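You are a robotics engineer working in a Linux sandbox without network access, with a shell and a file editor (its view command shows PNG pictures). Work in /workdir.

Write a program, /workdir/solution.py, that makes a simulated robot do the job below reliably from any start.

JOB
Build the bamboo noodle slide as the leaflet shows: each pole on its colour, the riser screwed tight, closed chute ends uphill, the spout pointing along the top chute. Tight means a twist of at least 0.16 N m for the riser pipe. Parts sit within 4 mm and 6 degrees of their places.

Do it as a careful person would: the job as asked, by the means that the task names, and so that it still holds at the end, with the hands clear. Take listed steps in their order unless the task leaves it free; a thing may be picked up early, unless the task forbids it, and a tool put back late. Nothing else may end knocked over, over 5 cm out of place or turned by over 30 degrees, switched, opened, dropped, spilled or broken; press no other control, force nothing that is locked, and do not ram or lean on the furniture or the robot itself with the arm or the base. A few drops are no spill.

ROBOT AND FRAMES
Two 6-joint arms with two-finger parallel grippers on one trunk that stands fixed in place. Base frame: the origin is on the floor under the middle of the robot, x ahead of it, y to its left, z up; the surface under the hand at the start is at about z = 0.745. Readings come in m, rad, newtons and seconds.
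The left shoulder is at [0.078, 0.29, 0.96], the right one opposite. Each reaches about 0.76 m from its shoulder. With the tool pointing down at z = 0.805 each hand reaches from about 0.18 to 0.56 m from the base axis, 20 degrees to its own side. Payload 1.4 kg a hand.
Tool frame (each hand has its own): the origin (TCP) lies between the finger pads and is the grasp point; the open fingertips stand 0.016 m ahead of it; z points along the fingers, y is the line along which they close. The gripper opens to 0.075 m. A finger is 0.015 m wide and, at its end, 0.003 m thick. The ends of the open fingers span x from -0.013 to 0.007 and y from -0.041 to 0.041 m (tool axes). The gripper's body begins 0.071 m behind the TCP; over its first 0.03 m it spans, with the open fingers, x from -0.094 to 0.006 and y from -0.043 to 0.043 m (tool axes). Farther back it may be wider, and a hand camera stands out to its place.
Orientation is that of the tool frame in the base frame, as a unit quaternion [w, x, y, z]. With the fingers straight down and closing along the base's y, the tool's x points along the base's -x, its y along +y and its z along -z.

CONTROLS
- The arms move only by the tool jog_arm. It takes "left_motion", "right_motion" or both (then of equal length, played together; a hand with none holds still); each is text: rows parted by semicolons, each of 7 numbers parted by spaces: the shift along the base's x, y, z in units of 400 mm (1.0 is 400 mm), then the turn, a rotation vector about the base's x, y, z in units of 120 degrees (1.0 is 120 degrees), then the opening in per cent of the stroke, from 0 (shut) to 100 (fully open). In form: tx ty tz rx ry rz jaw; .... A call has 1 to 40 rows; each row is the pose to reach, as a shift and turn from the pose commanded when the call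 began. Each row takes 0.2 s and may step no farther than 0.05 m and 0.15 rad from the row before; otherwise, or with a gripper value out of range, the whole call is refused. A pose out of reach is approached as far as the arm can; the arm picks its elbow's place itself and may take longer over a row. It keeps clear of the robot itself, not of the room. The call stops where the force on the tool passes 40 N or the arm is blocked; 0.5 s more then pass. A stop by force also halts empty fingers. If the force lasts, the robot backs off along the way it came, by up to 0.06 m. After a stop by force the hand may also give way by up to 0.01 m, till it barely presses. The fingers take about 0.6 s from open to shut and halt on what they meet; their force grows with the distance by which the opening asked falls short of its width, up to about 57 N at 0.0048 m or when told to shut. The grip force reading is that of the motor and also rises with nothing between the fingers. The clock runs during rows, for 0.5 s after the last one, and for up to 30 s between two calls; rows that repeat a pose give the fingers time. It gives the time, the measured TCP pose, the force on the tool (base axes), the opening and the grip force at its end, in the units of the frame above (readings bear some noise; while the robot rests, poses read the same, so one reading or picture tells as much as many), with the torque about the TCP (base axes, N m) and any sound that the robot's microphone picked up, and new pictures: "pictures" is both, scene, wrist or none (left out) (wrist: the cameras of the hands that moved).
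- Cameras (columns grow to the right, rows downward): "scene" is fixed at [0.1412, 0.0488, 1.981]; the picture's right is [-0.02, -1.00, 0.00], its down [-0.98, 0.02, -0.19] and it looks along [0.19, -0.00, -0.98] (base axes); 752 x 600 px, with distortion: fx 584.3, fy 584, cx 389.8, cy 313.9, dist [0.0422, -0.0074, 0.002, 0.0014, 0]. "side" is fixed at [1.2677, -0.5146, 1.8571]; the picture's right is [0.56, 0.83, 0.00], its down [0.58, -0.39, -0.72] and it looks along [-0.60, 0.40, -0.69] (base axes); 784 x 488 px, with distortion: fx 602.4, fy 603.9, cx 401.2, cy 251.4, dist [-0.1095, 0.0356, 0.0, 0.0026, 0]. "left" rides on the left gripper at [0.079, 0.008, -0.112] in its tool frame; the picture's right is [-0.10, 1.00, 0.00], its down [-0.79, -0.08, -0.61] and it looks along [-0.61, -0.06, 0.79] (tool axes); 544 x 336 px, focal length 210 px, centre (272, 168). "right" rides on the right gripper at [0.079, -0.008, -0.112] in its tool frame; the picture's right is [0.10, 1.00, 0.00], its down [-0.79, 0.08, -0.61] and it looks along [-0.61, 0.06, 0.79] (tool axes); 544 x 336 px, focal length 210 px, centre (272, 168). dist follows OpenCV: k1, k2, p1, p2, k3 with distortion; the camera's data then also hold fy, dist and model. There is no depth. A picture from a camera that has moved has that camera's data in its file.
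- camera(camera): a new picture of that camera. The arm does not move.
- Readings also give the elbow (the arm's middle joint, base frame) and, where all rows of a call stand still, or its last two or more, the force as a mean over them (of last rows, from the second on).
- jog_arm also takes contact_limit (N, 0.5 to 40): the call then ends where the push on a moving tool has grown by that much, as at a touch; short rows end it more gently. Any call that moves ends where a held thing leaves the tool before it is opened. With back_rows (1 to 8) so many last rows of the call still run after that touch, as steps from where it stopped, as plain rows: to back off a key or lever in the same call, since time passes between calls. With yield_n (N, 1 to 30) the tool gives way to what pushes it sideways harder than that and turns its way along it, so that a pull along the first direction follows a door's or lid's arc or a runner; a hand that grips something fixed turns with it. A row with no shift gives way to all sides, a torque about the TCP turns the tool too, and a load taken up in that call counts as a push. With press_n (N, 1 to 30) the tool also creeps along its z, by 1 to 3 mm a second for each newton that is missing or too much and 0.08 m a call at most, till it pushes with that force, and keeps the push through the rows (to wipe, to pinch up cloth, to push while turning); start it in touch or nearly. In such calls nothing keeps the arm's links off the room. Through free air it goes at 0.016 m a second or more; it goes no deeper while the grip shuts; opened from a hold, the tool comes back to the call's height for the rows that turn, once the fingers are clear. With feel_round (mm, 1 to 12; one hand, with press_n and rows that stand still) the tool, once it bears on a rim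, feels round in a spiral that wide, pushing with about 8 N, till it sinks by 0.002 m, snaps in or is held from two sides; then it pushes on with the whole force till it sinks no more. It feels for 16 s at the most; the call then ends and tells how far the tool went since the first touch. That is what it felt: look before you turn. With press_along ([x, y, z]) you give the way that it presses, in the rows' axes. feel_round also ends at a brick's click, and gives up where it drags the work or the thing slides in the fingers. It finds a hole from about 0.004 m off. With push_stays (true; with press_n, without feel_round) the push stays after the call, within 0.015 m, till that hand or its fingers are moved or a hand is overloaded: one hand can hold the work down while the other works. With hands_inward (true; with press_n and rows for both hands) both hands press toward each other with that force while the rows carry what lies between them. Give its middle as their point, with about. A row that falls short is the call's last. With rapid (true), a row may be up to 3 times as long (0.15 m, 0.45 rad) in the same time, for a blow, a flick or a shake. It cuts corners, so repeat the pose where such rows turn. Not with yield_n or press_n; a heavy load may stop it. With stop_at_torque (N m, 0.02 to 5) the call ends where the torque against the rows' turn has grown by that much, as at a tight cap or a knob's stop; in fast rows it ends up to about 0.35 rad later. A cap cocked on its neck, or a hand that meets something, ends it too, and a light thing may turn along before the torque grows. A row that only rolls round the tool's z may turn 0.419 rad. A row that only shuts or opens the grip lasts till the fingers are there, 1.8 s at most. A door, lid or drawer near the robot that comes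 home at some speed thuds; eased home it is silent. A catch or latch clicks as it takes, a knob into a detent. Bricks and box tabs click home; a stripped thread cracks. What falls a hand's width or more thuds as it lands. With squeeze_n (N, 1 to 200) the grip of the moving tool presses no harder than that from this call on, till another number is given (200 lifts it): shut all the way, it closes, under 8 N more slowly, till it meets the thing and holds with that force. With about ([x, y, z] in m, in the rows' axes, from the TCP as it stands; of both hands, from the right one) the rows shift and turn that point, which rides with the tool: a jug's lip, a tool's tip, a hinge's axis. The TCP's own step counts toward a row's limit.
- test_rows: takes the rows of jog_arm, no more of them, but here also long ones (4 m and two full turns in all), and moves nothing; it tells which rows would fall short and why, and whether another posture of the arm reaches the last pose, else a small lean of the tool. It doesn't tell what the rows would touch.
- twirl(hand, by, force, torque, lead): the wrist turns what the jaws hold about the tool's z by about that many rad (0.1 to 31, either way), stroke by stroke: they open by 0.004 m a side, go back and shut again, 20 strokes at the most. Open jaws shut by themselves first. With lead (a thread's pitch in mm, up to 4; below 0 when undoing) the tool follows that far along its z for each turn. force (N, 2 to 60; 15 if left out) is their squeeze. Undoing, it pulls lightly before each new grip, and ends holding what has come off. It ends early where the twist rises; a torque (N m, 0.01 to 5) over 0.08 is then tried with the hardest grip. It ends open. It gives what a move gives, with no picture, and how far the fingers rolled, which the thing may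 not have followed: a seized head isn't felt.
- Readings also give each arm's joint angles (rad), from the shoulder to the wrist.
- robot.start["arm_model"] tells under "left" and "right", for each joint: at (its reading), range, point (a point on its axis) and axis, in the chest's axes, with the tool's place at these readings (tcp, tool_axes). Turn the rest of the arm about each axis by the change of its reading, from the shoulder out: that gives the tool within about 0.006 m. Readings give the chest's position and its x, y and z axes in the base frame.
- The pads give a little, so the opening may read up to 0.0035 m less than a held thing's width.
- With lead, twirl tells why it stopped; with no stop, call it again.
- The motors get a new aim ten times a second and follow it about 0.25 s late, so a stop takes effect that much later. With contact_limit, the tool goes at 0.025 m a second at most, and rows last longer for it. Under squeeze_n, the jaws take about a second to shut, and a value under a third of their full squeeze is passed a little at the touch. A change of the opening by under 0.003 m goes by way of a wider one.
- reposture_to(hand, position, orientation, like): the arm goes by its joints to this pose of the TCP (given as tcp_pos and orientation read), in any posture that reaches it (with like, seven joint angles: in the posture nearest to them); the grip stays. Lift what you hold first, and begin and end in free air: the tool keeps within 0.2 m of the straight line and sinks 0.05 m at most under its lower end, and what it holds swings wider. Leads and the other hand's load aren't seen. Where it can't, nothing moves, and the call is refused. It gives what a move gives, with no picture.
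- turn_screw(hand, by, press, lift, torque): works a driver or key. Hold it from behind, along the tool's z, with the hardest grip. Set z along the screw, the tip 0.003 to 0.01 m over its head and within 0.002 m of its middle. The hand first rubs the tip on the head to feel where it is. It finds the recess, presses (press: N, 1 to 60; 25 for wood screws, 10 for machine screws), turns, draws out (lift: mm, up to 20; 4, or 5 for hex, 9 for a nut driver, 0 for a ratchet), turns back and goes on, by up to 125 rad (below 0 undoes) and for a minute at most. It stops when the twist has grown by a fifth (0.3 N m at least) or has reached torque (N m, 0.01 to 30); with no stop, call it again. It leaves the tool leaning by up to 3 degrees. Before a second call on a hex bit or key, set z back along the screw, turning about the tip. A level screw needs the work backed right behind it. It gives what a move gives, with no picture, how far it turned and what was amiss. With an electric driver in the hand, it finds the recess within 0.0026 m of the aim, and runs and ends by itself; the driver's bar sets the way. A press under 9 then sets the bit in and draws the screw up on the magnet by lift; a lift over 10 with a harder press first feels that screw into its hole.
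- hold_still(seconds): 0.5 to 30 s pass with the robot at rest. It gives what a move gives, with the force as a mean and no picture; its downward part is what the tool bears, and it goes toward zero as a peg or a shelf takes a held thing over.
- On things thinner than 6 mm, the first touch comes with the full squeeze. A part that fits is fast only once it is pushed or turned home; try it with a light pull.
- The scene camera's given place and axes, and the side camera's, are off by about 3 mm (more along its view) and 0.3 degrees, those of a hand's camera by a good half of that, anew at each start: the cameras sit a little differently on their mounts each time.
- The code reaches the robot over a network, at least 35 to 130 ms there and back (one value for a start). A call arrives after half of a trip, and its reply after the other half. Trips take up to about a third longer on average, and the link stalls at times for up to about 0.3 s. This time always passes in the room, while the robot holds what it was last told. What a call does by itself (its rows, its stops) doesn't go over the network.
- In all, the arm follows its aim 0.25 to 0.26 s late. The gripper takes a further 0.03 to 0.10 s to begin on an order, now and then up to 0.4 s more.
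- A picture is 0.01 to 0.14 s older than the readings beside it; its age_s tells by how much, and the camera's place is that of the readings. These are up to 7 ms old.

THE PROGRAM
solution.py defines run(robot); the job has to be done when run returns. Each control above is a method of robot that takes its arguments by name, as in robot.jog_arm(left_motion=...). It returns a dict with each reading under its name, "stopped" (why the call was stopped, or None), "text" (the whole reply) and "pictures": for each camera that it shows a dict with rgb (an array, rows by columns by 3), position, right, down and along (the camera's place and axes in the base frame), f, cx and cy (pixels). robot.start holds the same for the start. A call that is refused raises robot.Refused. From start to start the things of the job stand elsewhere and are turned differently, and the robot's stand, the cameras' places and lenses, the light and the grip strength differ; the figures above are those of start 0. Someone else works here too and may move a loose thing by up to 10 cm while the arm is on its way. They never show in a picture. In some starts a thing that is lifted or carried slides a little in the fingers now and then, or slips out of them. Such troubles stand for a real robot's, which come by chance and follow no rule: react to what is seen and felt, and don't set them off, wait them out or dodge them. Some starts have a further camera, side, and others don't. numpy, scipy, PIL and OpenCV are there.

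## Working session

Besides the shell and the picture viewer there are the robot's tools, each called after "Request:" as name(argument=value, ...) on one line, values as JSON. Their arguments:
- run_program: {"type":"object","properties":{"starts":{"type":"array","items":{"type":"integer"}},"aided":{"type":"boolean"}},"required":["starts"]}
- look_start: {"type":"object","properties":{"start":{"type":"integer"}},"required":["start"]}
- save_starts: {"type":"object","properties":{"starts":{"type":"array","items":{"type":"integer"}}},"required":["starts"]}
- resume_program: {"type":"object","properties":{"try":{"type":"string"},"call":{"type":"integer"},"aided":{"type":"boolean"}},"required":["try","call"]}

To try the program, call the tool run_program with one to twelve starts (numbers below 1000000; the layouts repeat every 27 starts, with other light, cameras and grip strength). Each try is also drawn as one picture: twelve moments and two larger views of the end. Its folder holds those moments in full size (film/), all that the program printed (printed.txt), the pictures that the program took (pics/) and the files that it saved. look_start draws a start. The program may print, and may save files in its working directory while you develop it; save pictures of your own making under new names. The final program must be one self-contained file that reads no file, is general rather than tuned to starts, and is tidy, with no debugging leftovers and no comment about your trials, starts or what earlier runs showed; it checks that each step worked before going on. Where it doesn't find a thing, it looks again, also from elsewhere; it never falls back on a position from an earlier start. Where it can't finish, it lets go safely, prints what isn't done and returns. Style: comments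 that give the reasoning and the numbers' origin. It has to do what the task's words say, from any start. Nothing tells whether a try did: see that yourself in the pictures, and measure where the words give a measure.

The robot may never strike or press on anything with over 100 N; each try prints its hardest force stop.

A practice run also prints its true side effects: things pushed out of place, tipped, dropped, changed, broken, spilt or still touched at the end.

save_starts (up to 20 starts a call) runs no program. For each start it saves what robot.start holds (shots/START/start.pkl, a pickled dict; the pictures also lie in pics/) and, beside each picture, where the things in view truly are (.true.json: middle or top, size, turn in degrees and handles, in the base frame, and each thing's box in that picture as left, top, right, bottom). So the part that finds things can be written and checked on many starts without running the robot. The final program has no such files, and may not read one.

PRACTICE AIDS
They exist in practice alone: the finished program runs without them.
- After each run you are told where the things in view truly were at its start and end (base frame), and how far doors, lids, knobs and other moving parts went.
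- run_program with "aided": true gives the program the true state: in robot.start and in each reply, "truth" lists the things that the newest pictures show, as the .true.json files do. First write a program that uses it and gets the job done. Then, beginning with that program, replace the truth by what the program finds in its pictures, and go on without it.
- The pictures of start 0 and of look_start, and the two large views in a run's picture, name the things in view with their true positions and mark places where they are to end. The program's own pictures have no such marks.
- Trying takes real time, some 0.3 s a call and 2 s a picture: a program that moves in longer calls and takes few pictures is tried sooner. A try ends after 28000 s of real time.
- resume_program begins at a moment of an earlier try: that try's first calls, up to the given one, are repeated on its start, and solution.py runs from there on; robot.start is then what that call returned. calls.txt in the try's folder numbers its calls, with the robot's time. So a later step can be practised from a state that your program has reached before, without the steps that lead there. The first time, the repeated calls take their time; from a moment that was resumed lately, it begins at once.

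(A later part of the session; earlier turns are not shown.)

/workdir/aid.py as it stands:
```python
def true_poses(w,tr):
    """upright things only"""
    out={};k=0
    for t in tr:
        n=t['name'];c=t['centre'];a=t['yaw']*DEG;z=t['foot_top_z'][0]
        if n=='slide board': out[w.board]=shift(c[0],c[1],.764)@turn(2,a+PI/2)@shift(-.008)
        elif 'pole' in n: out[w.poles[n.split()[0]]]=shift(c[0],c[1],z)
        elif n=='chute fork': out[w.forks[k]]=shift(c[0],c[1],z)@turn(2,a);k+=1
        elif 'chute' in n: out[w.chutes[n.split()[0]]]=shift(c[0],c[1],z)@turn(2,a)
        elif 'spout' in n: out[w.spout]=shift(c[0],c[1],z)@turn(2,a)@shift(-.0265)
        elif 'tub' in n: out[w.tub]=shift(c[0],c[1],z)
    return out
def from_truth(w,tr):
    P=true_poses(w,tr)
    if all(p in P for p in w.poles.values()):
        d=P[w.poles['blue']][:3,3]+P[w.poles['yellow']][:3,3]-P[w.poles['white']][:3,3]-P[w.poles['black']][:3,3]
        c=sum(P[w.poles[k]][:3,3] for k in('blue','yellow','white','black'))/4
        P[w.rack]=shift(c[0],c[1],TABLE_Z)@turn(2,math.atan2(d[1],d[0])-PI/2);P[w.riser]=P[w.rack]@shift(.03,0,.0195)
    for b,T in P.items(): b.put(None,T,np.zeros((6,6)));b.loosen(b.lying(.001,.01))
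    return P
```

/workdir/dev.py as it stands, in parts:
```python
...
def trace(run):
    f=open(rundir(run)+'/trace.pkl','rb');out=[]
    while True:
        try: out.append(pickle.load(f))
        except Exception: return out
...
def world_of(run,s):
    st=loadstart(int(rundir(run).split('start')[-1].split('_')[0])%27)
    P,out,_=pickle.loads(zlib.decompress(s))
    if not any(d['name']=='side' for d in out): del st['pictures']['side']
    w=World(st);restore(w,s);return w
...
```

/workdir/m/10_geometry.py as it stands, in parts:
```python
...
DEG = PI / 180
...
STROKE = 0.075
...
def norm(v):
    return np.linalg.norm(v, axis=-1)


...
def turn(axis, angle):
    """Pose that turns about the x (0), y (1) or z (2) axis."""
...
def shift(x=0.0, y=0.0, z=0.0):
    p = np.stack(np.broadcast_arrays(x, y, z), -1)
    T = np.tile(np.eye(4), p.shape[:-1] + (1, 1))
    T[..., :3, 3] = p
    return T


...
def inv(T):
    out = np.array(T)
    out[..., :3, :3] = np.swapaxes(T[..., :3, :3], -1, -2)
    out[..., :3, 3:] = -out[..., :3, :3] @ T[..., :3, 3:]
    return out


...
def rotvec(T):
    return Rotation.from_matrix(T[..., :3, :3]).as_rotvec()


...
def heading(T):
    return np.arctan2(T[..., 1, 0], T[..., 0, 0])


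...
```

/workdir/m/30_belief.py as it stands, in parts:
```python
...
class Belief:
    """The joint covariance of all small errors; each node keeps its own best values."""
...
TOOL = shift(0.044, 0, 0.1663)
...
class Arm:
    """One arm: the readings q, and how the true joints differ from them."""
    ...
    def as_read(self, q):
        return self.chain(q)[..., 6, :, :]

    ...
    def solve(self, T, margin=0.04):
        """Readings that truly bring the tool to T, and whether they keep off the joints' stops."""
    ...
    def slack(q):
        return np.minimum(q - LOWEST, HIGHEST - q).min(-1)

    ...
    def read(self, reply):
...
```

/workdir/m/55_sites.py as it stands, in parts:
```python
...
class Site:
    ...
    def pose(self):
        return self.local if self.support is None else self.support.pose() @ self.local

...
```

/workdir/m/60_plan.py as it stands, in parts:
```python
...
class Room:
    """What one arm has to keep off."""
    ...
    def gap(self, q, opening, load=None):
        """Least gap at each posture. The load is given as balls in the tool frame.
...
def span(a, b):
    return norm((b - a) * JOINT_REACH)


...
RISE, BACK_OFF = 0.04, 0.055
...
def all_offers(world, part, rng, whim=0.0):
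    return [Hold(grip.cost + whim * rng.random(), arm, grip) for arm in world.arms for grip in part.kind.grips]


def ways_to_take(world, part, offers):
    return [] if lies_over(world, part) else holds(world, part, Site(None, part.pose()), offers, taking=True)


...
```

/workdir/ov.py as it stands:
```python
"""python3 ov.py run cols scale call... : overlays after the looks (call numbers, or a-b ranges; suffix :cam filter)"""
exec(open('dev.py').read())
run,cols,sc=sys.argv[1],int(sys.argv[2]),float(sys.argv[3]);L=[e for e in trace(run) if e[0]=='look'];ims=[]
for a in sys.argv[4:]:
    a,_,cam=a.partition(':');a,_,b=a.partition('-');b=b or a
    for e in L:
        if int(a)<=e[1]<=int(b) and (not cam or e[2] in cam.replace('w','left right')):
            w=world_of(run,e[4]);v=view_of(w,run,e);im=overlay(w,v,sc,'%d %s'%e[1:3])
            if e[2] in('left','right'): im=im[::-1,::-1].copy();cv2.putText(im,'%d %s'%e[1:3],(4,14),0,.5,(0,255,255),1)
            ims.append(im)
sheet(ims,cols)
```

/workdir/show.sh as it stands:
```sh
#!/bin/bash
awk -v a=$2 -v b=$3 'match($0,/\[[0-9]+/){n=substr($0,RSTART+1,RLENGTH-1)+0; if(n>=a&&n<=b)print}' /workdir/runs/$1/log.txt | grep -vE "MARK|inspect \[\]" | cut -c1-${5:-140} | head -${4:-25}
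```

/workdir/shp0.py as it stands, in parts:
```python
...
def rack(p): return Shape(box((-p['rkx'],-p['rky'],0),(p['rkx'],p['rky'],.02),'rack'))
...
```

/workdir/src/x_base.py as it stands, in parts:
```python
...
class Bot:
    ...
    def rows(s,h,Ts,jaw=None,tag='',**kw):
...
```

```bash
cd /workdir && cat > t.py <<'EOF'
exec(open('dev.py').read())
run='023_start49';e=[e for e in trace(run) if e[0]=='mark' and e[2]=='cycle'][-1];w=world_of(run,e[3]);pickle.dump(e[3],open('v/s49.pkl','wb'))
f=max(w.forks,key=lambda f:f.pose()[0,3]);T=f.pose();print(T[:3,3],heading(T)/DEG,w.leaflet.T[:3,3],w.rack.T[:3,3],TOOL[:3,3])
arm=w.arms[1];room=Room(w,arm,[f],alone=True)
for g in f.kind.grips:
  for c in f.kind.copies:
    for sk in f.kind.skews:
        tool=T@c@turn(2,sk)@g.T;q,ok=arm.solve(tool,0.0)
        if ok and tool[2,2]<0:
            ok2=arm.solve(tool,.07)[1]
            print('%.2f w%.3f sk%3.0f'%(g.cost,g.width,sk/DEG),tool[:3,2].round(2),'elbow %.2f slack %.2f'%(q[2]-.24,arm.slack(q)),ok2,'gap %.1f'%(1e3*room.gap(q,min(g.opening+.06*abs(sk),STROKE))),'lift',arm.solve(shift(z=RISE)@tool,.05)[1])
rng=np.random.default_rng(0);H=ways_to_take(w,f,all_offers(w,f,rng));print(len(H),[round(h.cost,2) for h in H[:5]])
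EOF
OMP_NUM_THREADS=1 python3 t.py | awk '{print}' | head -70
```

```text
[ 0.7462 -0.3795  0.7435] 53.34114918355401 [ 0.6812 -0.1039  0.7495] [ 0.5479 -0.3289  0.7441] [0.044  0.     0.1663]
0.31 w0.022 sk 15 [ 0.8  -0.32 -0.51] elbow 0.40 slack 0.61 True gap -26.3 lift True
0.31 w0.022 sk 30 [ 0.85 -0.1  -0.51] elbow 0.51 slack 0.67 True gap -28.5 lift True
0.39 w0.022 sk  0 [ 0.77 -0.58 -0.27] elbow 0.51 slack 0.56 True gap -59.3 lift True
0.39 w0.022 sk 15 [ 0.89 -0.36 -0.27] elbow 0.76 slack 0.67 True gap -59.1 lift True
0.39 w0.022 sk 30 [ 0.96 -0.11 -0.27] elbow 0.83 slack 0.70 True gap -59.1 lift True
0.47 w0.022 sk  0 [ 0.8  -0.6  -0.01] elbow 0.52 slack 0.42 True gap -96.5 lift True
0.47 w0.022 sk 15 [ 0.93 -0.37 -0.01] elbow 0.78 slack 0.54 True gap -96.3 lift True
0.47 w0.022 sk 30 [ 0.99 -0.12 -0.01] elbow 0.86 slack 0.57 True gap -96.3 lift True
1.27 w0.022 sk 15 [ 0.73 -0.29 -0.62] elbow 0.48 slack 0.68 True gap -14.6 lift True
1.27 w0.022 sk 30 [ 0.78 -0.09 -0.62] elbow 0.59 slack 0.77 True gap -7.1 lift True
1.31 w0.022 sk  0 [ 0.69 -0.52 -0.51] elbow 0.44 slack 0.65 True gap -28.2 lift True
1.31 w0.022 sk 15 [ 0.8  -0.32 -0.51] elbow 0.75 slack 0.80 True gap -28.1 lift True
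1.31 w0.022 sk 30 [ 0.85 -0.1  -0.51] elbow 0.83 slack 0.83 True gap -28.1 lift True
1.39 w0.022 sk  0 [ 0.77 -0.58 -0.27] elbow 0.77 slack 0.70 True gap -51.0 lift True
1.39 w0.022 sk 15 [ 0.89 -0.36 -0.27] elbow 1.00 slack 0.79 True gap -50.8 lift True
1.39 w0.022 sk 30 [ 0.96 -0.11 -0.27] elbow 1.07 slack 0.82 True gap -50.7 lift True
1.47 w0.022 sk  0 [ 0.8  -0.6  -0.01] elbow 0.78 slack 0.55 True gap -88.7 lift True
1.47 w0.022 sk 15 [ 0.93 -0.37 -0.01] elbow 1.01 slack 0.52 True gap -88.5 lift True
1.47 w0.022 sk 30 [ 0.99 -0.12 -0.01] elbow 1.09 slack 0.47 True gap -88.5 lift True
1.93 w0.068 sk-30 [ 0.88  0.38 -0.27] elbow 0.55 slack 0.58 True gap -57.4 lift True
2.32 w0.068 sk-30 [ 0.88  0.38 -0.27] elbow 0.58 slack 0.62 True gap -44.4 lift True
2.01 w0.068 sk-30 [ 0.92  0.4  -0.01] elbow 0.56 slack 0.45 True gap -95.0 lift True
2.40 w0.068 sk-30 [ 0.92  0.4  -0.01] elbow 0.61 slack 0.50 True gap -82.0 lift True
1.50 w0.018 sk-30 [ 0.99  0.15 -0.01] elbow 0.45 slack 0.29 True gap -138.6 lift True
1.50 w0.018 sk-30 [ 0.99 -0.12 -0.01] elbow 0.72 slack 0.40 True gap -138.4 lift True
1.50 w0.018 sk-15 [ 0.99  0.15 -0.01] elbow 0.43 slack 0.28 True gap -115.0 lift True
1.50 w0.018 sk-30 [ 0.99  0.15 -0.01] elbow 0.77 slack 0.42 True gap -138.5 lift True
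1.50 w0.018 sk-15 [ 0.92  0.4  -0.01] elbow 0.67 slack 0.38 True gap -115.2 lift True
1.50 w0.018 sk  0 [ 0.78  0.62 -0.01] elbow 0.27 slack 0.21 False gap -92.1 lift True
1.50 w0.018 sk-30 [ 0.92  0.4  -0.01] elbow 0.68 slack 0.38 True gap -138.7 lift True
1.50 w0.018 sk-15 [ 0.78  0.62 -0.01] elbow 0.31 slack 0.22 False gap -115.6 lift True
1.50 w0.018 sk-30 [ 0.78  0.62 -0.01] elbow 0.33 slack 0.24 False gap -139.1 lift True
0 []
```

```bash
cd /workdir && grep -n "TROUBLE\|PLAN\|locate \|hunt\|follow\|examine\|slipped\|STOP" runs/023_start50/log.txt | head -60 | cut -c1-190
```

```text
5:[31 68s] PLAN spout right [0.2553 0.0829 0.764 ] 3.90 [0.0008 0.     0.0243] [-0.5    0.    -0.866] 0.032
15:[52 132s] PLAN spout left direct 1.66 [ 0.035  -0.0085  0.029 ] [-0.0862  0.7071 -0.7018] 0.012
25:[73 188s] PLAN riser left direct 0.21 [-0.0034  0.      0.2478] [ 0.9659  0.     -0.2588] 0.031
59:[210 469s] PLAN yellow pole left direct 0.13 [-0.0036  0.      0.1838] [ 0.866  0.    -0.5  ] 0.03
63:[219 488s] TROUBLE the yellow pole has left the fingers
69:[226 504s] locate yellow pole [ 0.5309 -0.1256  0.8682] 2 (0.8487, 0.4725, 0.8106) (array([ 0.5312, -0.1261,  0.8688]), array([0.005 , 0.0037, 1.    ]))
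71:[229 504s] PLAN yellow pole right direct 0.29 [-0.0036  0.      0.1838] [ 0.866  0.    -0.5  ] 0.03
90:[266 562s] PLAN black pole right direct 0.05 [-0.0035  0.      0.1644] [ 0.7071  0.     -0.7071] 0.03
108:[301 616s] PLAN blue pole right direct 0.05 [-0.0035  0.      0.1187] [ 0.7071  0.     -0.7071] 0.03
133:[348 680s] PLAN white pole right direct 0.05 [-0.0035  0.      0.1077] [ 0.7071  0.     -0.7071] 0.03
151:[385 743s] PLAN red pole right direct 0.24 [-0.0032  0.      0.0626] [ 0.5    0.    -0.866] 0.03
169:[422 799s] PLAN fork left direct 0.75 [-0.     -0.0057  0.0207] [ 0.      0.3827 -0.9239] 0.022
188:[462 861s] PLAN fork left direct 0.88 [-0.     -0.0085  0.0201] [ 0.      0.7071 -0.7071] 0.022
206:[500 919s] PLAN fork right direct 0.74 [-0.     -0.0057  0.0207] [ 0.      0.3827 -0.9239] 0.022
224:[536 979s] PLAN fork right direct 0.68 [-0.     -0.0033  0.0201] [ 0.      0.1305 -0.9914] 0.022
230:[545 1000s] locate fork [ 0.3709 -0.1666  0.7648] 2 (1.2270, 0.5937, 0.8830) (array([ 0.3709, -0.1666,  0.7649]), array([-0.0025,  0.0027,  1.    ]))
231:[548 1000s] TROUBLE the fork is not where it was
235:[551 1007s] PLAN fork right direct 0.76 [-0.     -0.0045  0.0205] [ 0.      0.2588 -0.9659] 0.022
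256:[589 1064s] PLAN fork right [ 0.392  -0.2455  0.745 ] 4.17 [-0.0072  0.      0.0265] [ 0.5    0.    -0.866] 0.068
266:[611 1103s] PLAN fork right direct 0.72 [-0.     -0.0045  0.0205] [ 0.      0.2588 -0.9659] 0.022
284:[649 1168s] PLAN tub left direct 0.56 [-0.002  0.063  0.044] [ 0.  0. -1.] 0.006
288:[657 1200s] TROUBLE a straight move is out of the left arm's reach
292:[661 1209s] follow board [-0.0032 -0.0402 -0.0008 -0.0017 -0.0007 -0.0108] (0.4561, 0.4005, 0.7023)
293:[667 1217s] examine tub [ 14.0237 112.    ]
296:[671 1227s] examine fork [ 4.2491 62.    ]
298:[673 1227s] follow board [ 0.0311 -0.086   0.001   0.017  -0.0019 -0.4147] (0.2687, 0.4316, 0.5213)
299:   [676] jog_arm {} stopped in row 5 (left hand): the held thing left the tool; the commanded pose is now the measured one STOP: stopped in row 5 (left hand): the held thing left the too
300:[676 1239s] TROUBLE the left arm was stopped: stopped in row 5 (left hand): the held thing left the tool; the commanded pose is now the measured one
302:[681 1250s] examine riser [ 98.3592 146.    ]
303:[681 1250s] slipped riser [-0.0085  0.0011 -0.0001 -0.0025 -0.0152  0.0124]
304:[684 1259s] examine tub [ 27.7157 286.    ]
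309:[691 1272s] locate tub [ 0.2261 -0.227   0.769 ] 2 (1.1103, 0.5823, 0.8550) (array([ 0.226 , -0.228 ,  0.7691]), array([0.0029, 0.0033, 1.    ]))
310:[696 1277s] examine black pole [47.3717 66.    ]
311:[699 1287s] examine yellow pole [ 66.3443 105.    ]
312:[699 1287s] slipped yellow pole [-0.0043  0.0008  0.     -0.0012 -0.0069 -0.0007]
313:[702 1297s] examine fork [ 7.6926 74.    ]
318:[712 1319s] locate fork [ 0.31   -0.1375  0.7769] 2 (0.6549, 0.4675, 0.7747) (array([ 0.31  , -0.1385,  0.7763]), array([-0.9861,  0.1663,  0.0047]))
319:[718 1336s] examine fork [44.1177 77.    ]
320:[718 1336s] slipped fork [-0.0018  0.0005 -0.      0.0023  0.0027 -0.0939]
321:[721 1345s] examine fork [ 5.7653 74.    ]
326:[728 1362s] examine fork [71.6059 82.    ]
327:[728 1362s] PLAN fork left direct 1.10 [-0.     -0.01    0.0145] [0. 1. 0.] 0.022
348:[770 1427s] locate fork [ 0.3111 -0.1374  0.7785] 2 (0.6775, 0.4679, 0.7645) (array([ 0.311 , -0.1377,  0.7757]), array([-0.9863,  0.1652,  0.0006]))
349:[773 1427s] TROUBLE no hand can bring the fork to its place
353:[777 1439s] TROUBLE no hand can bring the fork to its place
357:[779 1439s] PLAN fork right direct 0.71 [-0.     -0.0033  0.0201] [ 0.      0.1305 -0.9914] 0.022
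368:[799 1476s] PLAN blue pole right direct 0.05 [-0.0035  0.      0.1187] [ 0.7071  0.     -0.7071] 0.03
378:[822 1521s] PLAN fork right direct 2.98 [0.0111 0.     0.0171] [-0.9659  0.      0.2588] 0.068
388:[842 1556s] PLAN blue pole right direct 0.30 [-0.0036  0.      0.0928] [ 0.866  0.    -0.5  ] 0.03
406:[881 1621s] PLAN fork right direct 0.96 [0.     0.0033 0.0227] [-0.    -0.5   -0.866] 0.022
425:[920 1678s] PLAN fork right [ 0.3699 -0.3764  0.756 ] 5.43 [ 0.0171 -0.0009  0.0089] [-0.9659  0.2588 -0.    ] 0.0178
435:[940 1731s] PLAN fork right direct 2.56 [-0.0105  0.      0.0348] [ 0.866  0.    -0.5  ] 0.068
458:[986 1804s] locate fork [ 0.4087 -0.6641  0.7864] 2 (0.0491, 0.5089, 0.1958) (array([ 0.3909, -0.6555,  0.7798]), array([ 0.6066, -0.795 , -0.0003]))
459:[988 1813s] hunt fork [ 0.25   -0.14    0.7795] 1
463:[992 1820s] locate fork [ 0.4512 -0.0455  0.9766] 2 (0.0367, 0.0941, 0.4185) (array([ 0.4704, -0.1659,  0.8031]), array([0.4973, 0.3634, 0.7878]))
464:[994 1826s] hunt fork [ 0.4    -0.11    0.7795] 1
468:[998 1833s] locate fork [ 0.4733 -0.2588  0.8132] 2 (0.1084, 0.0577, 0.5187) (array([ 0.4887, -0.2524,  0.7748]), array([-0.0026,  1.    ,  0.0019]))
469:[1002 1847s] hunt fork [0.61 0.4  0.76] 1
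470:[1002 1847s] PLAN fork right direct 0.80 [-0.     -0.0077  0.0205] [ 0.      0.6088 -0.7934] 0.022
474:[1008 1864s] TROUBLE the fork is not where it was
```

View /workdir/runs/023_start50/film.png

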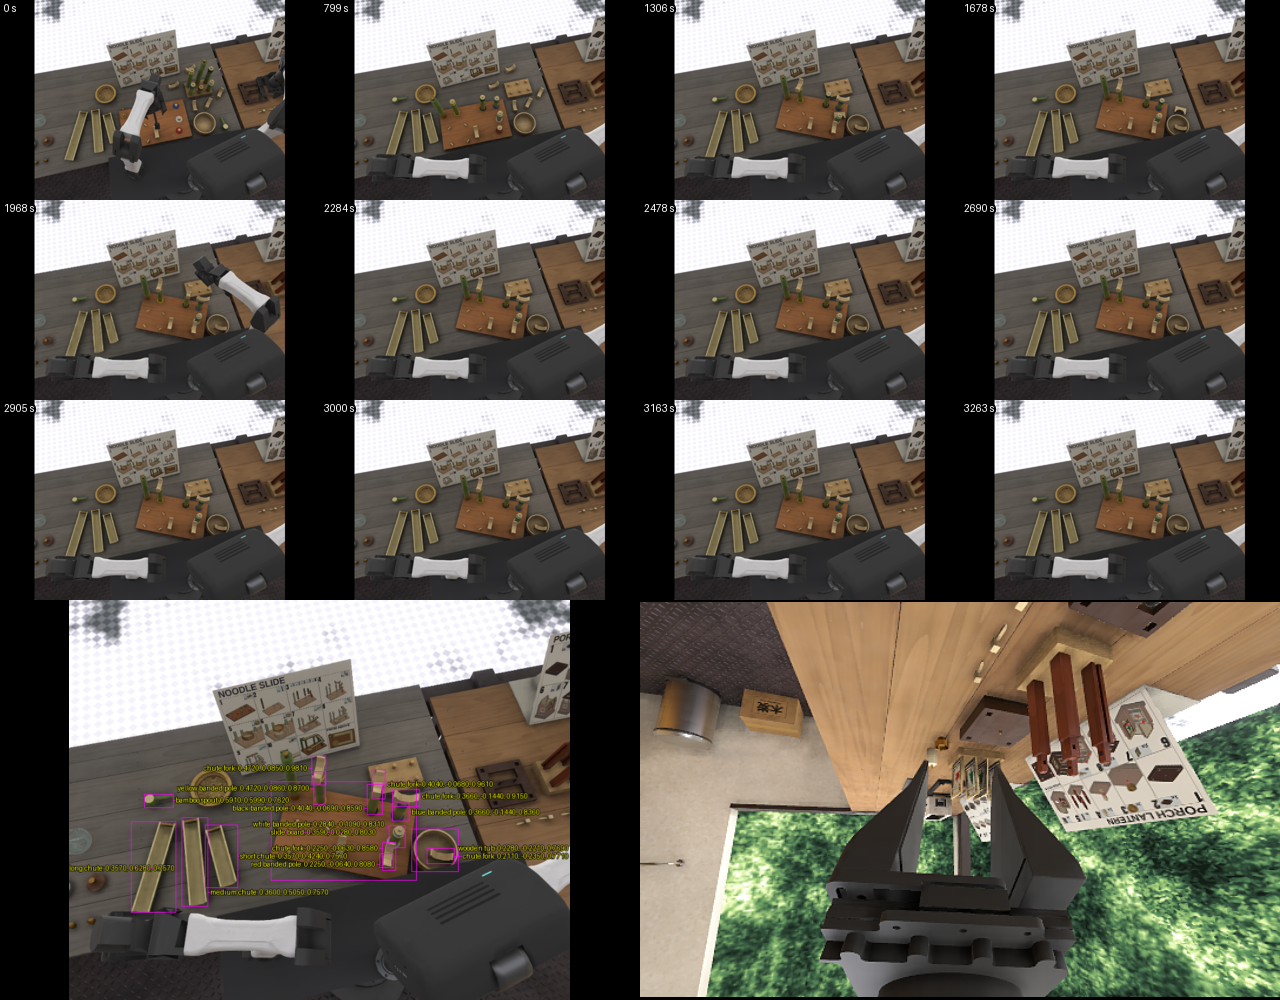

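```bash
cd /workdir && ./show.sh 023_start50 645 690 40 200; cat > t.py <<'EOF'
exec(open('dev.py').read())
for e in trace('023_start50'):
    if e[0]=='call' and 649<e[1]<678 and e[2]!='camera':
        r=e[4];k=[x for x in e[3] if 'motion' in x][0];n=k[:-7];print(e[1],n,len(e[3][k].split(';')),'rows',r['left_tcp_pos'],r['left_wrist_force'],r['left_gripper_width'],r['left_joint angles'],r['clock'])
EOF
python3 t.py; ./show.sh 023_start50 208 229 14 160
```

```text
[649 1168s] inspect ['red pole 14/30']
[649 1168s] PLAN tub left direct 0.56 [-0.002  0.063  0.044] [ 0.  0. -1.] 0.006
   [650] jog_arm {} left hand out of reach, approached as far as the arm can: row 1 (row 1: joint 4 at its end (1 is at the shoulder); short by 0.009 m and 0.017 rad)  
[652 1171s] pregrasp tub [0 0] [ 0. -0.  0.  0.  0.  0.]
   [656] jog_arm {} heard: thud  
[657 1200s] TROUBLE a straight move is out of the left arm's reach
   [658] jog_arm {} left hand out of reach, approached as far as the arm can: row 34 (row 34: the arm would meet the robot's body; short by 0.007 m and 0.017 rad)  
   [659] jog_arm {} left hand out of reach, approached as far as the arm can: row 1 (row 1: the arm would meet the robot's body; short by 0.019 m and 0.07 rad)  
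[661 1209s] follow board [-0.0032 -0.0402 -0.0008 -0.0017 -0.0007 -0.0108] (0.4561, 0.4005, 0.7023)
[667 1217s] examine tub [ 14.0237 112.    ]
[667 1217s] refit tub 14.0237 112.0 (0.4450, 0.5994, 0.7357) [-0.0013 -0.0296  0.0001 -0.0006 -0.0034  0.1949]
   [669] jog_arm {} left hand out of reach, approached as far as the arm can: row 15 (row 15: joint 4 at its end (1 is at the shoulder); short by 0.006 m and 0.035 rad)  
[671 1227s] examine fork [ 4.2491 62.    ]
[671 1227s] refit fork 4.2490 62.0 (0.0117, 0.2671, 0.1532) [ 0.0063  0.0437 -0.0005 -0.0066 -0.0249 -0.0944]
[673 1227s] follow board [ 0.0311 -0.086   0.001   0.017  -0.0019 -0.4147] (0.2687, 0.4316, 0.5213)
   [676] jog_arm {} stopped in row 5 (left hand): the held thing left the tool; the commanded pose is now the measured one STOP: stopped in row 5 (left hand): the held thing left the tool; the command
[676 1239s] TROUBLE the left arm was stopped: stopped in row 5 (left hand): the held thing left the tool; the commanded pose is now the measured one
[681 1250s] examine riser [ 98.3592 146.    ]
[681 1250s] slipped riser [-0.0085  0.0011 -0.0001 -0.0025 -0.0152  0.0124]
[684 1259s] examine tub [ 27.7157 286.    ]
[684 1259s] refit tub 27.7157 286.0 (0.0289, 0.4446, 0.2169) [-0.018  -0.0253  0.0003 -0.0309 -0.0246 -0.0517]
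[687 1264s]   fallen tub (0.6521, 0.5208, 0.8013) (0.0, 0.0, 0.0)
650 left 40 rows [0.366, 0.5461, 1.1719] [-2.5, -1.5, -4.4] 0.0304 [-0.614, 0.356, 0.0, 0.642, 1.522, 1.817, 0.387] 1169.8
651 left 3 rows [0.3668, 0.5473, 1.1581] [-1.8, -0.9, -3.7] 0.0304 [-0.611, 0.311, 0.0, 0.78, 1.443, 1.829, 0.379] 1171.0
653 left 40 rows [0.3464, 0.3814, 1.0714] [5.7, 1.0, 4.7] 0.0304 [-0.166, -0.082, 0.0, 1.56, 1.246, 1.866, 0.375] 1179.7
654 left 40 rows [0.3157, 0.1261, 0.9364] [-0.1, 1.6, 0.9] 0.0304 [0.637, 0.195, 0.0, 1.77, 1.07, 1.784, 0.553] 1188.3
655 left 40 rows [0.3211, 0.0333, 0.9177] [2.7, 22.2, 25.7] 0.0289 [0.864, 0.735, 0.0, 1.107, 1.456, 1.829, 0.417] 1196.9
656 left 12 rows [0.3287, 0.0151, 0.9206] [8.3, 19.2, 29.9] 0.0277 [0.902, 0.867, 0.0, 0.881, 1.569, 1.852, 0.291] 1200.0
658 left 40 rows [0.2464, 0.3743, 0.9822] [1.8, -0.5, 0.7] 0.0304 [-0.602, -0.836, 0.0, 2.452, 0.796, 1.344, 0.164] 1208.1
659 left 3 rows [0.2464, 0.3744, 0.9822] [0.7, -0.6, 0.1] 0.0304 [-0.602, -0.836, 0.0, 2.452, 0.794, 1.344, 0.164] 1208.9
666 right 18 rows [0.2462, 0.3744, 0.9819] [1.9, 0.1, 0.9] 0.0304 [-0.604, -0.836, 0.0, 2.452, 0.796, 1.344, 0.164] 1217.2
668 right 18 rows [0.2462, 0.3744, 0.9818] [1.4, -0.9, -0.1] 0.0304 [-0.604, -0.836, 0.0, 2.454, 0.796, 1.344, 0.164] 1222.4
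669 left 21 rows [0.5152, 0.2109, 1.0283] [7.5, 6.6, -1.1] 0.0312 [0.199, 0.675, 0.0, 0.716, 1.436, 1.386, -0.883] 1226.0
670 left 2 rows [0.5052, 0.1675, 1.0254] [10.2, 2.6, 0.9] 0.0312 [0.302, 0.689, 0.0, 0.702, 1.452, 1.396, -0.92] 1227.0
676 left 21 rows [0.4967, 0.2077, 1.0204] [8.8, -1.7, 4.4] 0.0304 [0.157, 0.665, 0.0, 0.761, 1.471, 1.248, -0.803] 1239.1
677 left 26 rows [0.1254, 0.5287, 1.0482] [-0.2, -0.2, 1.0] 0.0304 [-1.302, -0.604, 0.0, 2.098, 0.915, 1.552, -0.016] 1244.9
[210 469s] PLAN yellow pole left direct 0.13 [-0.0036  0.      0.1838] [ 0.866  0.    -0.5  ] 0.03
[212 477s] pregrasp yellow pole [127.2719 161.    ] [-0.0008  0.0002 -0.0003 -0.0029  0.0031 -0.0001]
[216 482s] at [-0.0008 -0.0006 -0.0002 -0.0002  0.0004 -0.0009] [-9.   7.4 -0.1]
[217 483s] shut 0.0289 0.03 [-2.67  2.   -0.03]
[219 488s] TROUBLE the yellow pole has left the fingers
[222 495s]   fallen yellow pole (0.0, 0.0, 0.0) (0.4944, 0.3595, 0.7922)
[226 504s]   fallen yellow pole (0.0, 0.0, 0.0) (0.8487, 0.4725, 0.8106)
[226 504s] locate yellow pole [ 0.5309 -0.1256  0.8682] 2 (0.8487, 0.4725, 0.8106) (array([ 0.5312, -0.1261,  0.8688]), array([0.005 , 0.0037, 1.    ]))
[229 504s] PLAN yellow pole right direct 0.29 [-0.0036  0.      0.1838] [ 0.866  0.    -0.5  ] 0.03
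```

```bash
cd /workdir && cat > t.py <<'EOF'
exec(open('dev.py').read())
for e in trace('023_start50'):
    if e[0]=='call' and 644<e[1]<652 and e[2]!='camera':
        r=e[4];k=[x for x in e[3] if 'motion' in x][0];n=k[:-7];rows=np.array([[float(v) for v in x.split()] for x in e[3][k].split(';')]);print(e[1],n,len(rows),'rows',r['left_tcp_pos'],r['left_joint angles'],r['clock'])
        if e[1]>=650: print(np.c_[rows[:12,:3]*.4,rows[:12,3:6]*120*DEG].round(3));print([k for k in r if 'left' not in k and 'right' not in k],r['stopped'])
EOF
python3 t.py; grep -h "out of reach" runs/02[0-3]*/log.txt | cut -c1-220 | sed 's/.*jog_arm//' | head -40; grep -c "out of reach" runs/02[0-3]*/log.txt
```

```text
645 left 40 rows [0.3994, 0.5329, 1.1552] [-0.543, 0.367, 0.0, 0.723, 1.426, 1.805, 0.344] 1159.2
646 left 4 rows [0.3641, 0.5467, 1.1634] [-0.616, 0.332, 0.0, 0.719, 1.489, 1.827, 0.396] 1160.6
647 right 35 rows [0.3638, 0.5468, 1.1637] [-0.616, 0.33, 0.0, 0.719, 1.489, 1.827, 0.396] 1168.3
650 left 40 rows [0.366, 0.5461, 1.1719] [-0.614, 0.356, 0.0, 0.642, 1.522, 1.817, 0.387] 1169.8
[[ 0.013  0.002  0.008 -0.016 -0.001 -0.042]
 [ 0.026  0.003  0.016 -0.033 -0.001 -0.083]
 [ 0.04   0.003  0.024 -0.049  0.    -0.125]
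 [ 0.054  0.003  0.031 -0.065  0.002 -0.166]
 [ 0.068  0.002  0.038 -0.081  0.005 -0.207]
 [ 0.082 -0.     0.044 -0.097  0.009 -0.249]
 [ 0.097 -0.003  0.05  -0.113  0.013 -0.29 ]
 [ 0.112 -0.006  0.055 -0.129  0.018 -0.331]
 [ 0.126 -0.01   0.06  -0.144  0.024 -0.371]
 [ 0.15  -0.021  0.059 -0.159  0.03  -0.444]
 [ 0.173 -0.035  0.058 -0.174  0.037 -0.516]
 [ 0.195 -0.051  0.056 -0.189  0.046 -0.589]]
['stopped', 'text', 'clock', 'chest position', 'chest axes'] None
651 left 3 rows [0.3668, 0.5473, 1.1581] [-0.611, 0.311, 0.0, 0.78, 1.443, 1.829, 0.379] 1171.0
[[-0.001  0.001 -0.009  0.016  0.009  0.001]
 [-0.001  0.001 -0.009  0.016  0.009  0.001]
 [-0.001  0.001 -0.009  0.016  0.009  0.001]]
['stopped', 'text', 'clock', 'chest position', 'chest axes'] None
 {} left hand out of reach, approached as far as the arm can: row 6 (row 6: the arm would meet the robot's body; short by 0.007 m and 0.017 rad)|stops so far: 4|stopped in row 7 (left hand): the arm was 
 {} left hand out of reach, approached as far as the arm can: row 6 (row 6: the arm would meet the robot's body; short by 0.01 m and 0.017 rad)|stops so far: 6  
 {} left hand out of reach, approached as far as the arm can: row 2 (row 2: the arm would meet the robot's body; short by 0.006 m and 0.0 rad)|stops so far: 6  
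 {} left hand out of reach, approached as far as the arm can: row 1 (row 1: the arm can't take that pose from this posture; short by 0.0 m and 0.052 rad)|stops so far: 7, the hardest at 46 N  
 {} left hand out of reach, approached as far as the arm can: row 1 (row 1: the arm can't take that pose from this posture; short by 0.0 m and 0.07 rad)|stops so far: 7, the hardest at 46 N  
 {} left hand out of reach, approached as far as the arm can: row 9 (row 9: the arm would meet the other arm; short by 0.0 m and 0.052 rad)|stops so far: 7, the hardest at 46 N  
 {} left hand out of reach, approached as far as the arm can: row 4 (row 4: the arm would meet the other arm; short by 0.0 m and 0.052 rad)|stops so far: 7, the hardest at 46 N  
 {} left hand out of reach, approached as far as the arm can: row 4 (row 4: the arm would meet the other arm; short by 0.001 m and 0.052 rad)|stops so far: 7, the hardest at 46 N  
 {} left hand out of reach, approached as far as the arm can: row 4 (row 4: the arm would meet the other arm; short by 0.001 m and 0.052 rad)|stops so far: 7, the hardest at 46 N  
 {} left hand out of reach, approached as far as the arm can: row 27 (row 27: joint 4 at its end (1 is at the shoulder); short by 0.002 m and 0.052 rad)|stops so far: 7, the hardest at 46 N  
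 {} right hand out of reach, approached as far as the arm can: row 1 (row 1: the arm would meet the robot's body; short by 0.004 m and 0.0 rad)  
 {} right hand out of reach, approached as far as the arm can: row 1 (row 1: the arm would meet the robot's body; short by 0.003 m and 0.0 rad)  
 {} left hand out of reach, approached as far as the arm can: row 25 (row 25: the arm would meet the other arm; short by 0.01 m and 0.035 rad)  
 {} left hand out of reach, approached as far as the arm can: row 1 (row 1: the arm would meet the other arm; short by 0.015 m and 0.052 rad)  
 {} left hand out of reach, approached as far as the arm can: row 24 (row 24: joint 4 at its end (1 is at the shoulder); short by 0.024 m and 0.105 rad)  
 {} left hand out of reach, approached as far as the arm can: row 1 (row 1: joint 4 at its end (1 is at the shoulder); short by 0.009 m and 0.017 rad)  
 {} left hand out of reach, approached as far as the arm can: row 34 (row 34: the arm would meet the robot's body; short by 0.007 m and 0.017 rad)  
 {} left hand out of reach, approached as far as the arm can: row 1 (row 1: the arm would meet the robot's body; short by 0.019 m and 0.07 rad)  
 {} left hand out of reach, approached as far as the arm can: row 15 (row 15: joint 4 at its end (1 is at the shoulder); short by 0.006 m and 0.035 rad)  
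runs/020_start10/log.txt:0
runs/021_start0/log.txt:10
runs/021_start7/log.txt:0
runs/022_start31/log.txt:0
runs/022_start35/log.txt:2
runs/022_start38/log.txt:0
runs/022_start39/log.txt:0
runs/022_start42/log.txt:0
runs/022_start44/log.txt:0
runs/023_start28/log.txt:0
runs/023_start34/log.txt:0
runs/023_start46/log.txt:0
runs/023_start47/log.txt:0
runs/023_start49/log.txt:0
runs/023_start50/log.txt:7
runs/023_start53/log.txt:0
runs/023_start58/log.txt:0
```

```bash
cd /workdir && cat > t.py <<'EOF'
exec(open('dev.py').read())
a=Arm(Belief(),'left');D=[]
for run in ('023_start46','023_start28','023_start58','023_start34'):
    for e in trace.__wrapped__(run):
        if e[0]=='look':
            for d in pickle.loads(zlib.decompress(e[4]))[1][:2]:
                A,B=a.as_read(d['q']),a.as_read(d['aimed']);D.append((span(d['q'],d['aimed']),math.dist(A[:3,3],B[:3,3]),norm(rotvec(A@inv(B))),a.slack(d['q']),d['q'][2]))
D=np.array(D);print(np.percentile(D,[0,1,5,50,95,99,100],axis=0))
EOF
python3 t.py; grep -n "TROUBLE\|PLAN\|locate \|hunt\|follow\|examine\|slipped\|STOP\|refit\|RESULT" runs/023_start53/log.txt | sed -n '/long chute/,$p' | head -30 | cut -c1-190
```

```text
[[0.0008 0.0002 0.0006 0.0839 0.7375]
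 [0.0019 0.0004 0.0016 0.1929 0.8929]
 [0.0025 0.0008 0.0034 0.2791 1.0656]
 [0.0072 0.0029 0.0101 0.6347 2.0929]
 [0.0195 0.0089 0.0242 1.0281 2.5629]
 [0.0333 0.0186 0.0505 1.2481 2.6847]
 [0.0373 0.0215 0.058  1.3457 2.8179]]
319:[730 1296s] PLAN long chute left [0.41   0.3904 0.745 ] 2.53 [ 0.0006 -0.      0.0243] [ 0.2588 -0.     -0.9659] 0.052
323:[739 1312s] TROUBLE the long chute does not lie well in the fingers
328:[742 1317s] PLAN long chute left [0.5707 0.303  0.745 ] 3.47 [ 0.0182 -0.      0.0233] [-0.2588  0.     -0.9659] 0.052
335:[760 1345s] RESULT long chute station [ 0.8903  0.3916 -0.1103] [-0.0054 -0.0809  0.1583] [120.7225 169.    ] True
339:[763 1349s] PLAN long chute left direct 1.80 [-0.0151 -0.0244  0.0239] [ 0.2588  0.3304 -0.9077] 0.0065
341:[765 1355s] refit long chute 126.8853 264.0 (0.1134, 0.3491, 0.4649) [-0.0536 -0.0004  0.0002 -0.0064 -0.0004 -0.0004]
347:[776 1371s] refit long chute 157.6628 342.0 (0.1276, 0.1766, 0.4666) [-0.0223 -0.0016  0.0013 -0.0217  0.0004 -0.0055]
350:[780 1383s] refit long chute 76.3863 326.0 (0.0641, 0.0482, 0.4955) [-0.0196  0.0029 -0.0018  0.0679  0.2291  0.0772]
351:[780 1383s] TROUBLE it cannot be seen how the long chute lies in the hand
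355:[786 1387s] refit long chute 67.0771 248.0 (0.0859, 0.1117, 0.4368) [-0.0352 -0.0018  0.005   0.0119  0.2064  0.0834]
358:[790 1395s] refit long chute 70.2008 293.0 (0.0447, 0.0321, 0.4596) [-0.0116  0.0033 -0.0017  0.0379  0.1988  0.0629]
359:[790 1395s] TROUBLE it cannot be seen how the long chute lies in the hand
363:[795 1408s] refit long chute 64.3654 150.0 (0.1103, 0.1716, 0.6040) [ 0.0223  0.0039 -0.0053  0.0401  0.0956  0.0467]
364:[801 1420s] refit long chute 89.6890 224.0 (0.0527, 0.1675, 0.3913) [ 0.0108 -0.0003  0.     -0.0057 -0.0101 -0.0047]
365:[801 1420s] RESULT long chute station [-0.8537  1.9264 -0.0798] [-0.0691  0.0159 -0.4125] [ 89.6891 224.    ] True
369:[805 1429s] PLAN long chute left direct 1.57 [-0.019  -0.0241  0.0229] [ 0.2588  0.3304 -0.9077] 0.0065
376:[818 1452s] refit long chute 114.6809 241.0 (0.1722, 0.1950, 0.5541) [-0.0219  0.0005 -0.0012  0.0078 -0.0054 -0.0107]
379:[822 1461s] refit long chute 109.2348 395.0 (0.0101, 0.0159, 0.2771) [ 0.0024  0.0082 -0.0088  0.0868  0.1166  0.0431]
380:[822 1461s] TROUBLE it cannot be seen how the long chute lies in the hand
384:[828 1465s] refit long chute 90.4970 242.0 (0.1032, 0.1351, 0.4550) [ 0.0216 -0.0008  0.0005  0.0369 -0.0692 -0.0681]
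387:[832 1474s] refit long chute 64.5425 272.0 (0.0, -0.2117, 0.3923) [-0.0014  0.0011 -0.0018  0.0155  0.1431  0.0457]
388:[832 1474s] TROUBLE it cannot be seen how the long chute lies in the hand
392:[837 1487s] refit long chute 44.7313 85.0 (0.1661, 0.3409, 0.7033) [ 0.0044  0.0006 -0.0006  0.0161 -0.0379 -0.0068]
393:[843 1498s] refit long chute 66.0632 143.0 (0.0956, 0.3861, 0.4510) [ 0.0095  0.0003 -0.0005  0.0011 -0.0005 -0.0002]
394:[843 1498s] RESULT long chute station [-3.7381  5.6226 -0.0489] [-0.0359 -0.0074  0.5016] [ 66.0632 143.    ] True
398:[847 1507s] PLAN long chute left direct 1.38 [-0.034  -0.0241  0.0229] [ 0.2588  0.3304 -0.9077] 0.0065
405:[861 1529s] refit long chute 112.0632 231.0 (0.1014, 0.1691, 0.4424) [-0.027  -0.0006  0.0004 -0.0173 -0.0001 -0.0017]
408:[865 1540s] refit long chute 59.1210 403.0 (0.0426, 0.0764, 0.3839) [-0.02    0.0033 -0.0036  0.0202  0.2773  0.1183]
409:[865 1540s] TROUBLE it cannot be seen how the long chute lies in the hand
413:[871 1544s] refit long chute 77.3312 248.0 (0.1690, 0.2135, 0.5392) [-0.0262  0.0022 -0.0011  0.0416  0.1505  0.0613]
```

View /workdir/runs/023_start53/film.png

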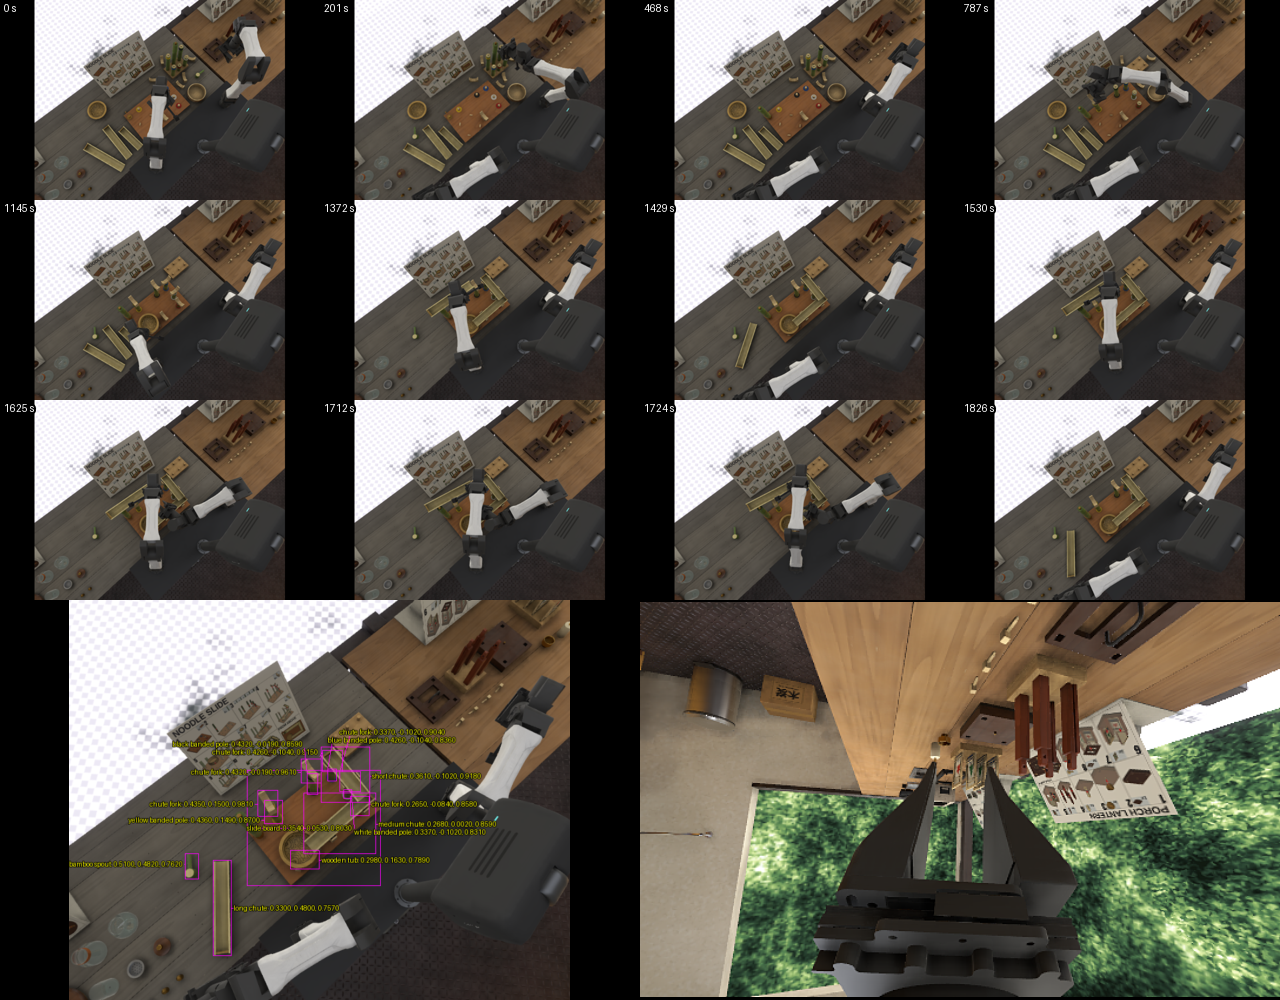

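```bash
cd /workdir && ./show.sh 023_start53 728 781 45 170; python3 ov.py 023_start53 3 1.1 732 735 760 765 768 773-776:left 775:scene 780
```

```text
[730 1296s] chutes inf [5.0632]
[730 1296s] PLAN long chute left [0.41   0.3904 0.745 ] 2.53 [ 0.0006 -0.      0.0243] [ 0.2588 -0.     -0.9659] 0.052
[732 1302s] pregrasp long chute [170.8018 184.    ] [ 0.0001  0.0004  0.0001  0.0003 -0.0004  0.0015]
[736 1307s] at [ 0.0001 -0.0003  0.0002 -0.0021  0.0002  0.002 ] [0.9 0.1 0.5]
[737 1308s] shut 0.0065 0.052 [1.18 0.49 2.42]
[739 1312s] TROUBLE the long chute does not lie well in the fingers
[742 1317s] chutes inf [5.0632]
[742 1317s] PLAN long chute left [0.5707 0.303  0.745 ] 3.47 [ 0.0182 -0.      0.0233] [-0.2588  0.     -0.9659] 0.052
[744 1322s] pregrasp long chute [113.2069 165.    ] [ 0.0002  0.0002  0.      0.0003  0.0014 -0.0014]
[749 1328s] at [ 0.0004 -0.0001  0.0011  0.003   0.003  -0.0012] [-0.9 -0.9  0.4]
[750 1329s] shut 0.0508 0.052 [-0.27 -0.04  0.55]
[752 1332s] load long chute [ 0.0004 -0.0001 -0.0012  0.0148  0.0039 -0.0074] [ 86.0882 128.    ] 0.0508
[752 1332s] then [0.3878 0.3469 0.745 ] 2.98
[754 1336s] load long chute [ 0.0004 -0.0001 -0.0012  0.0201  0.005  -0.0092] [ 84.7977 130.    ] 0.0508
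[760 1345s] RESULT long chute station [ 0.8903  0.3916 -0.1103] [-0.0054 -0.0809  0.1583] [120.7225 169.    ] True
[763 1349s] chutes inf [5.0632]
[763 1349s] PLAN long chute left direct 1.80 [-0.0151 -0.0244  0.0239] [ 0.2588  0.3304 -0.9077] 0.0065
[765 1355s] pregrasp long chute [126.8854 264.    ] [ 0.0004 -0.0002  0.0001  0.0016 -0.0004  0.0005]
[765 1355s] refit long chute 126.8853 264.0 (0.1134, 0.3491, 0.4649) [-0.0536 -0.0004  0.0002 -0.0064 -0.0004 -0.0004]
[769 1360s] at [-0.0003  0.0005  0.0007 -0.0021  0.0039 -0.0002] [0.1 0.3 0.9]
[770 1361s] shut 0.0056 0.0065 [-0.54 -0.04  1.63]
[772 1363s] load long chute [-0.0012  0.0001  0.0031 -0.0254 -0.0168 -0.0245] [103.7489 142.    ] 0.0056
[772 1363s] then direct 0.58
[776 1371s] load long chute [-0.0009  0.0003  0.0013 -0.0419 -0.1008 -0.0197] [157.6628 342.    ] 0.0055
[776 1371s] refit long chute 157.6628 342.0 (0.1276, 0.1766, 0.4666) [-0.0223 -0.0016  0.0013 -0.0217  0.0004 -0.0055]
[777 1376s] watch 14 [0.0008] 0.0016
[780 1383s] load long chute [-0.0009  0.0003  0.0012 -0.0426 -0.1011 -0.0201] [ 76.3863 326.    ] 0.005
[780 1383s] refit long chute 76.3863 326.0 (0.0641, 0.0482, 0.4955) [-0.0196  0.0029 -0.0018  0.0679  0.2291  0.0772]
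[780 1383s] TROUBLE it cannot be seen how the long chute lies in the hand
```

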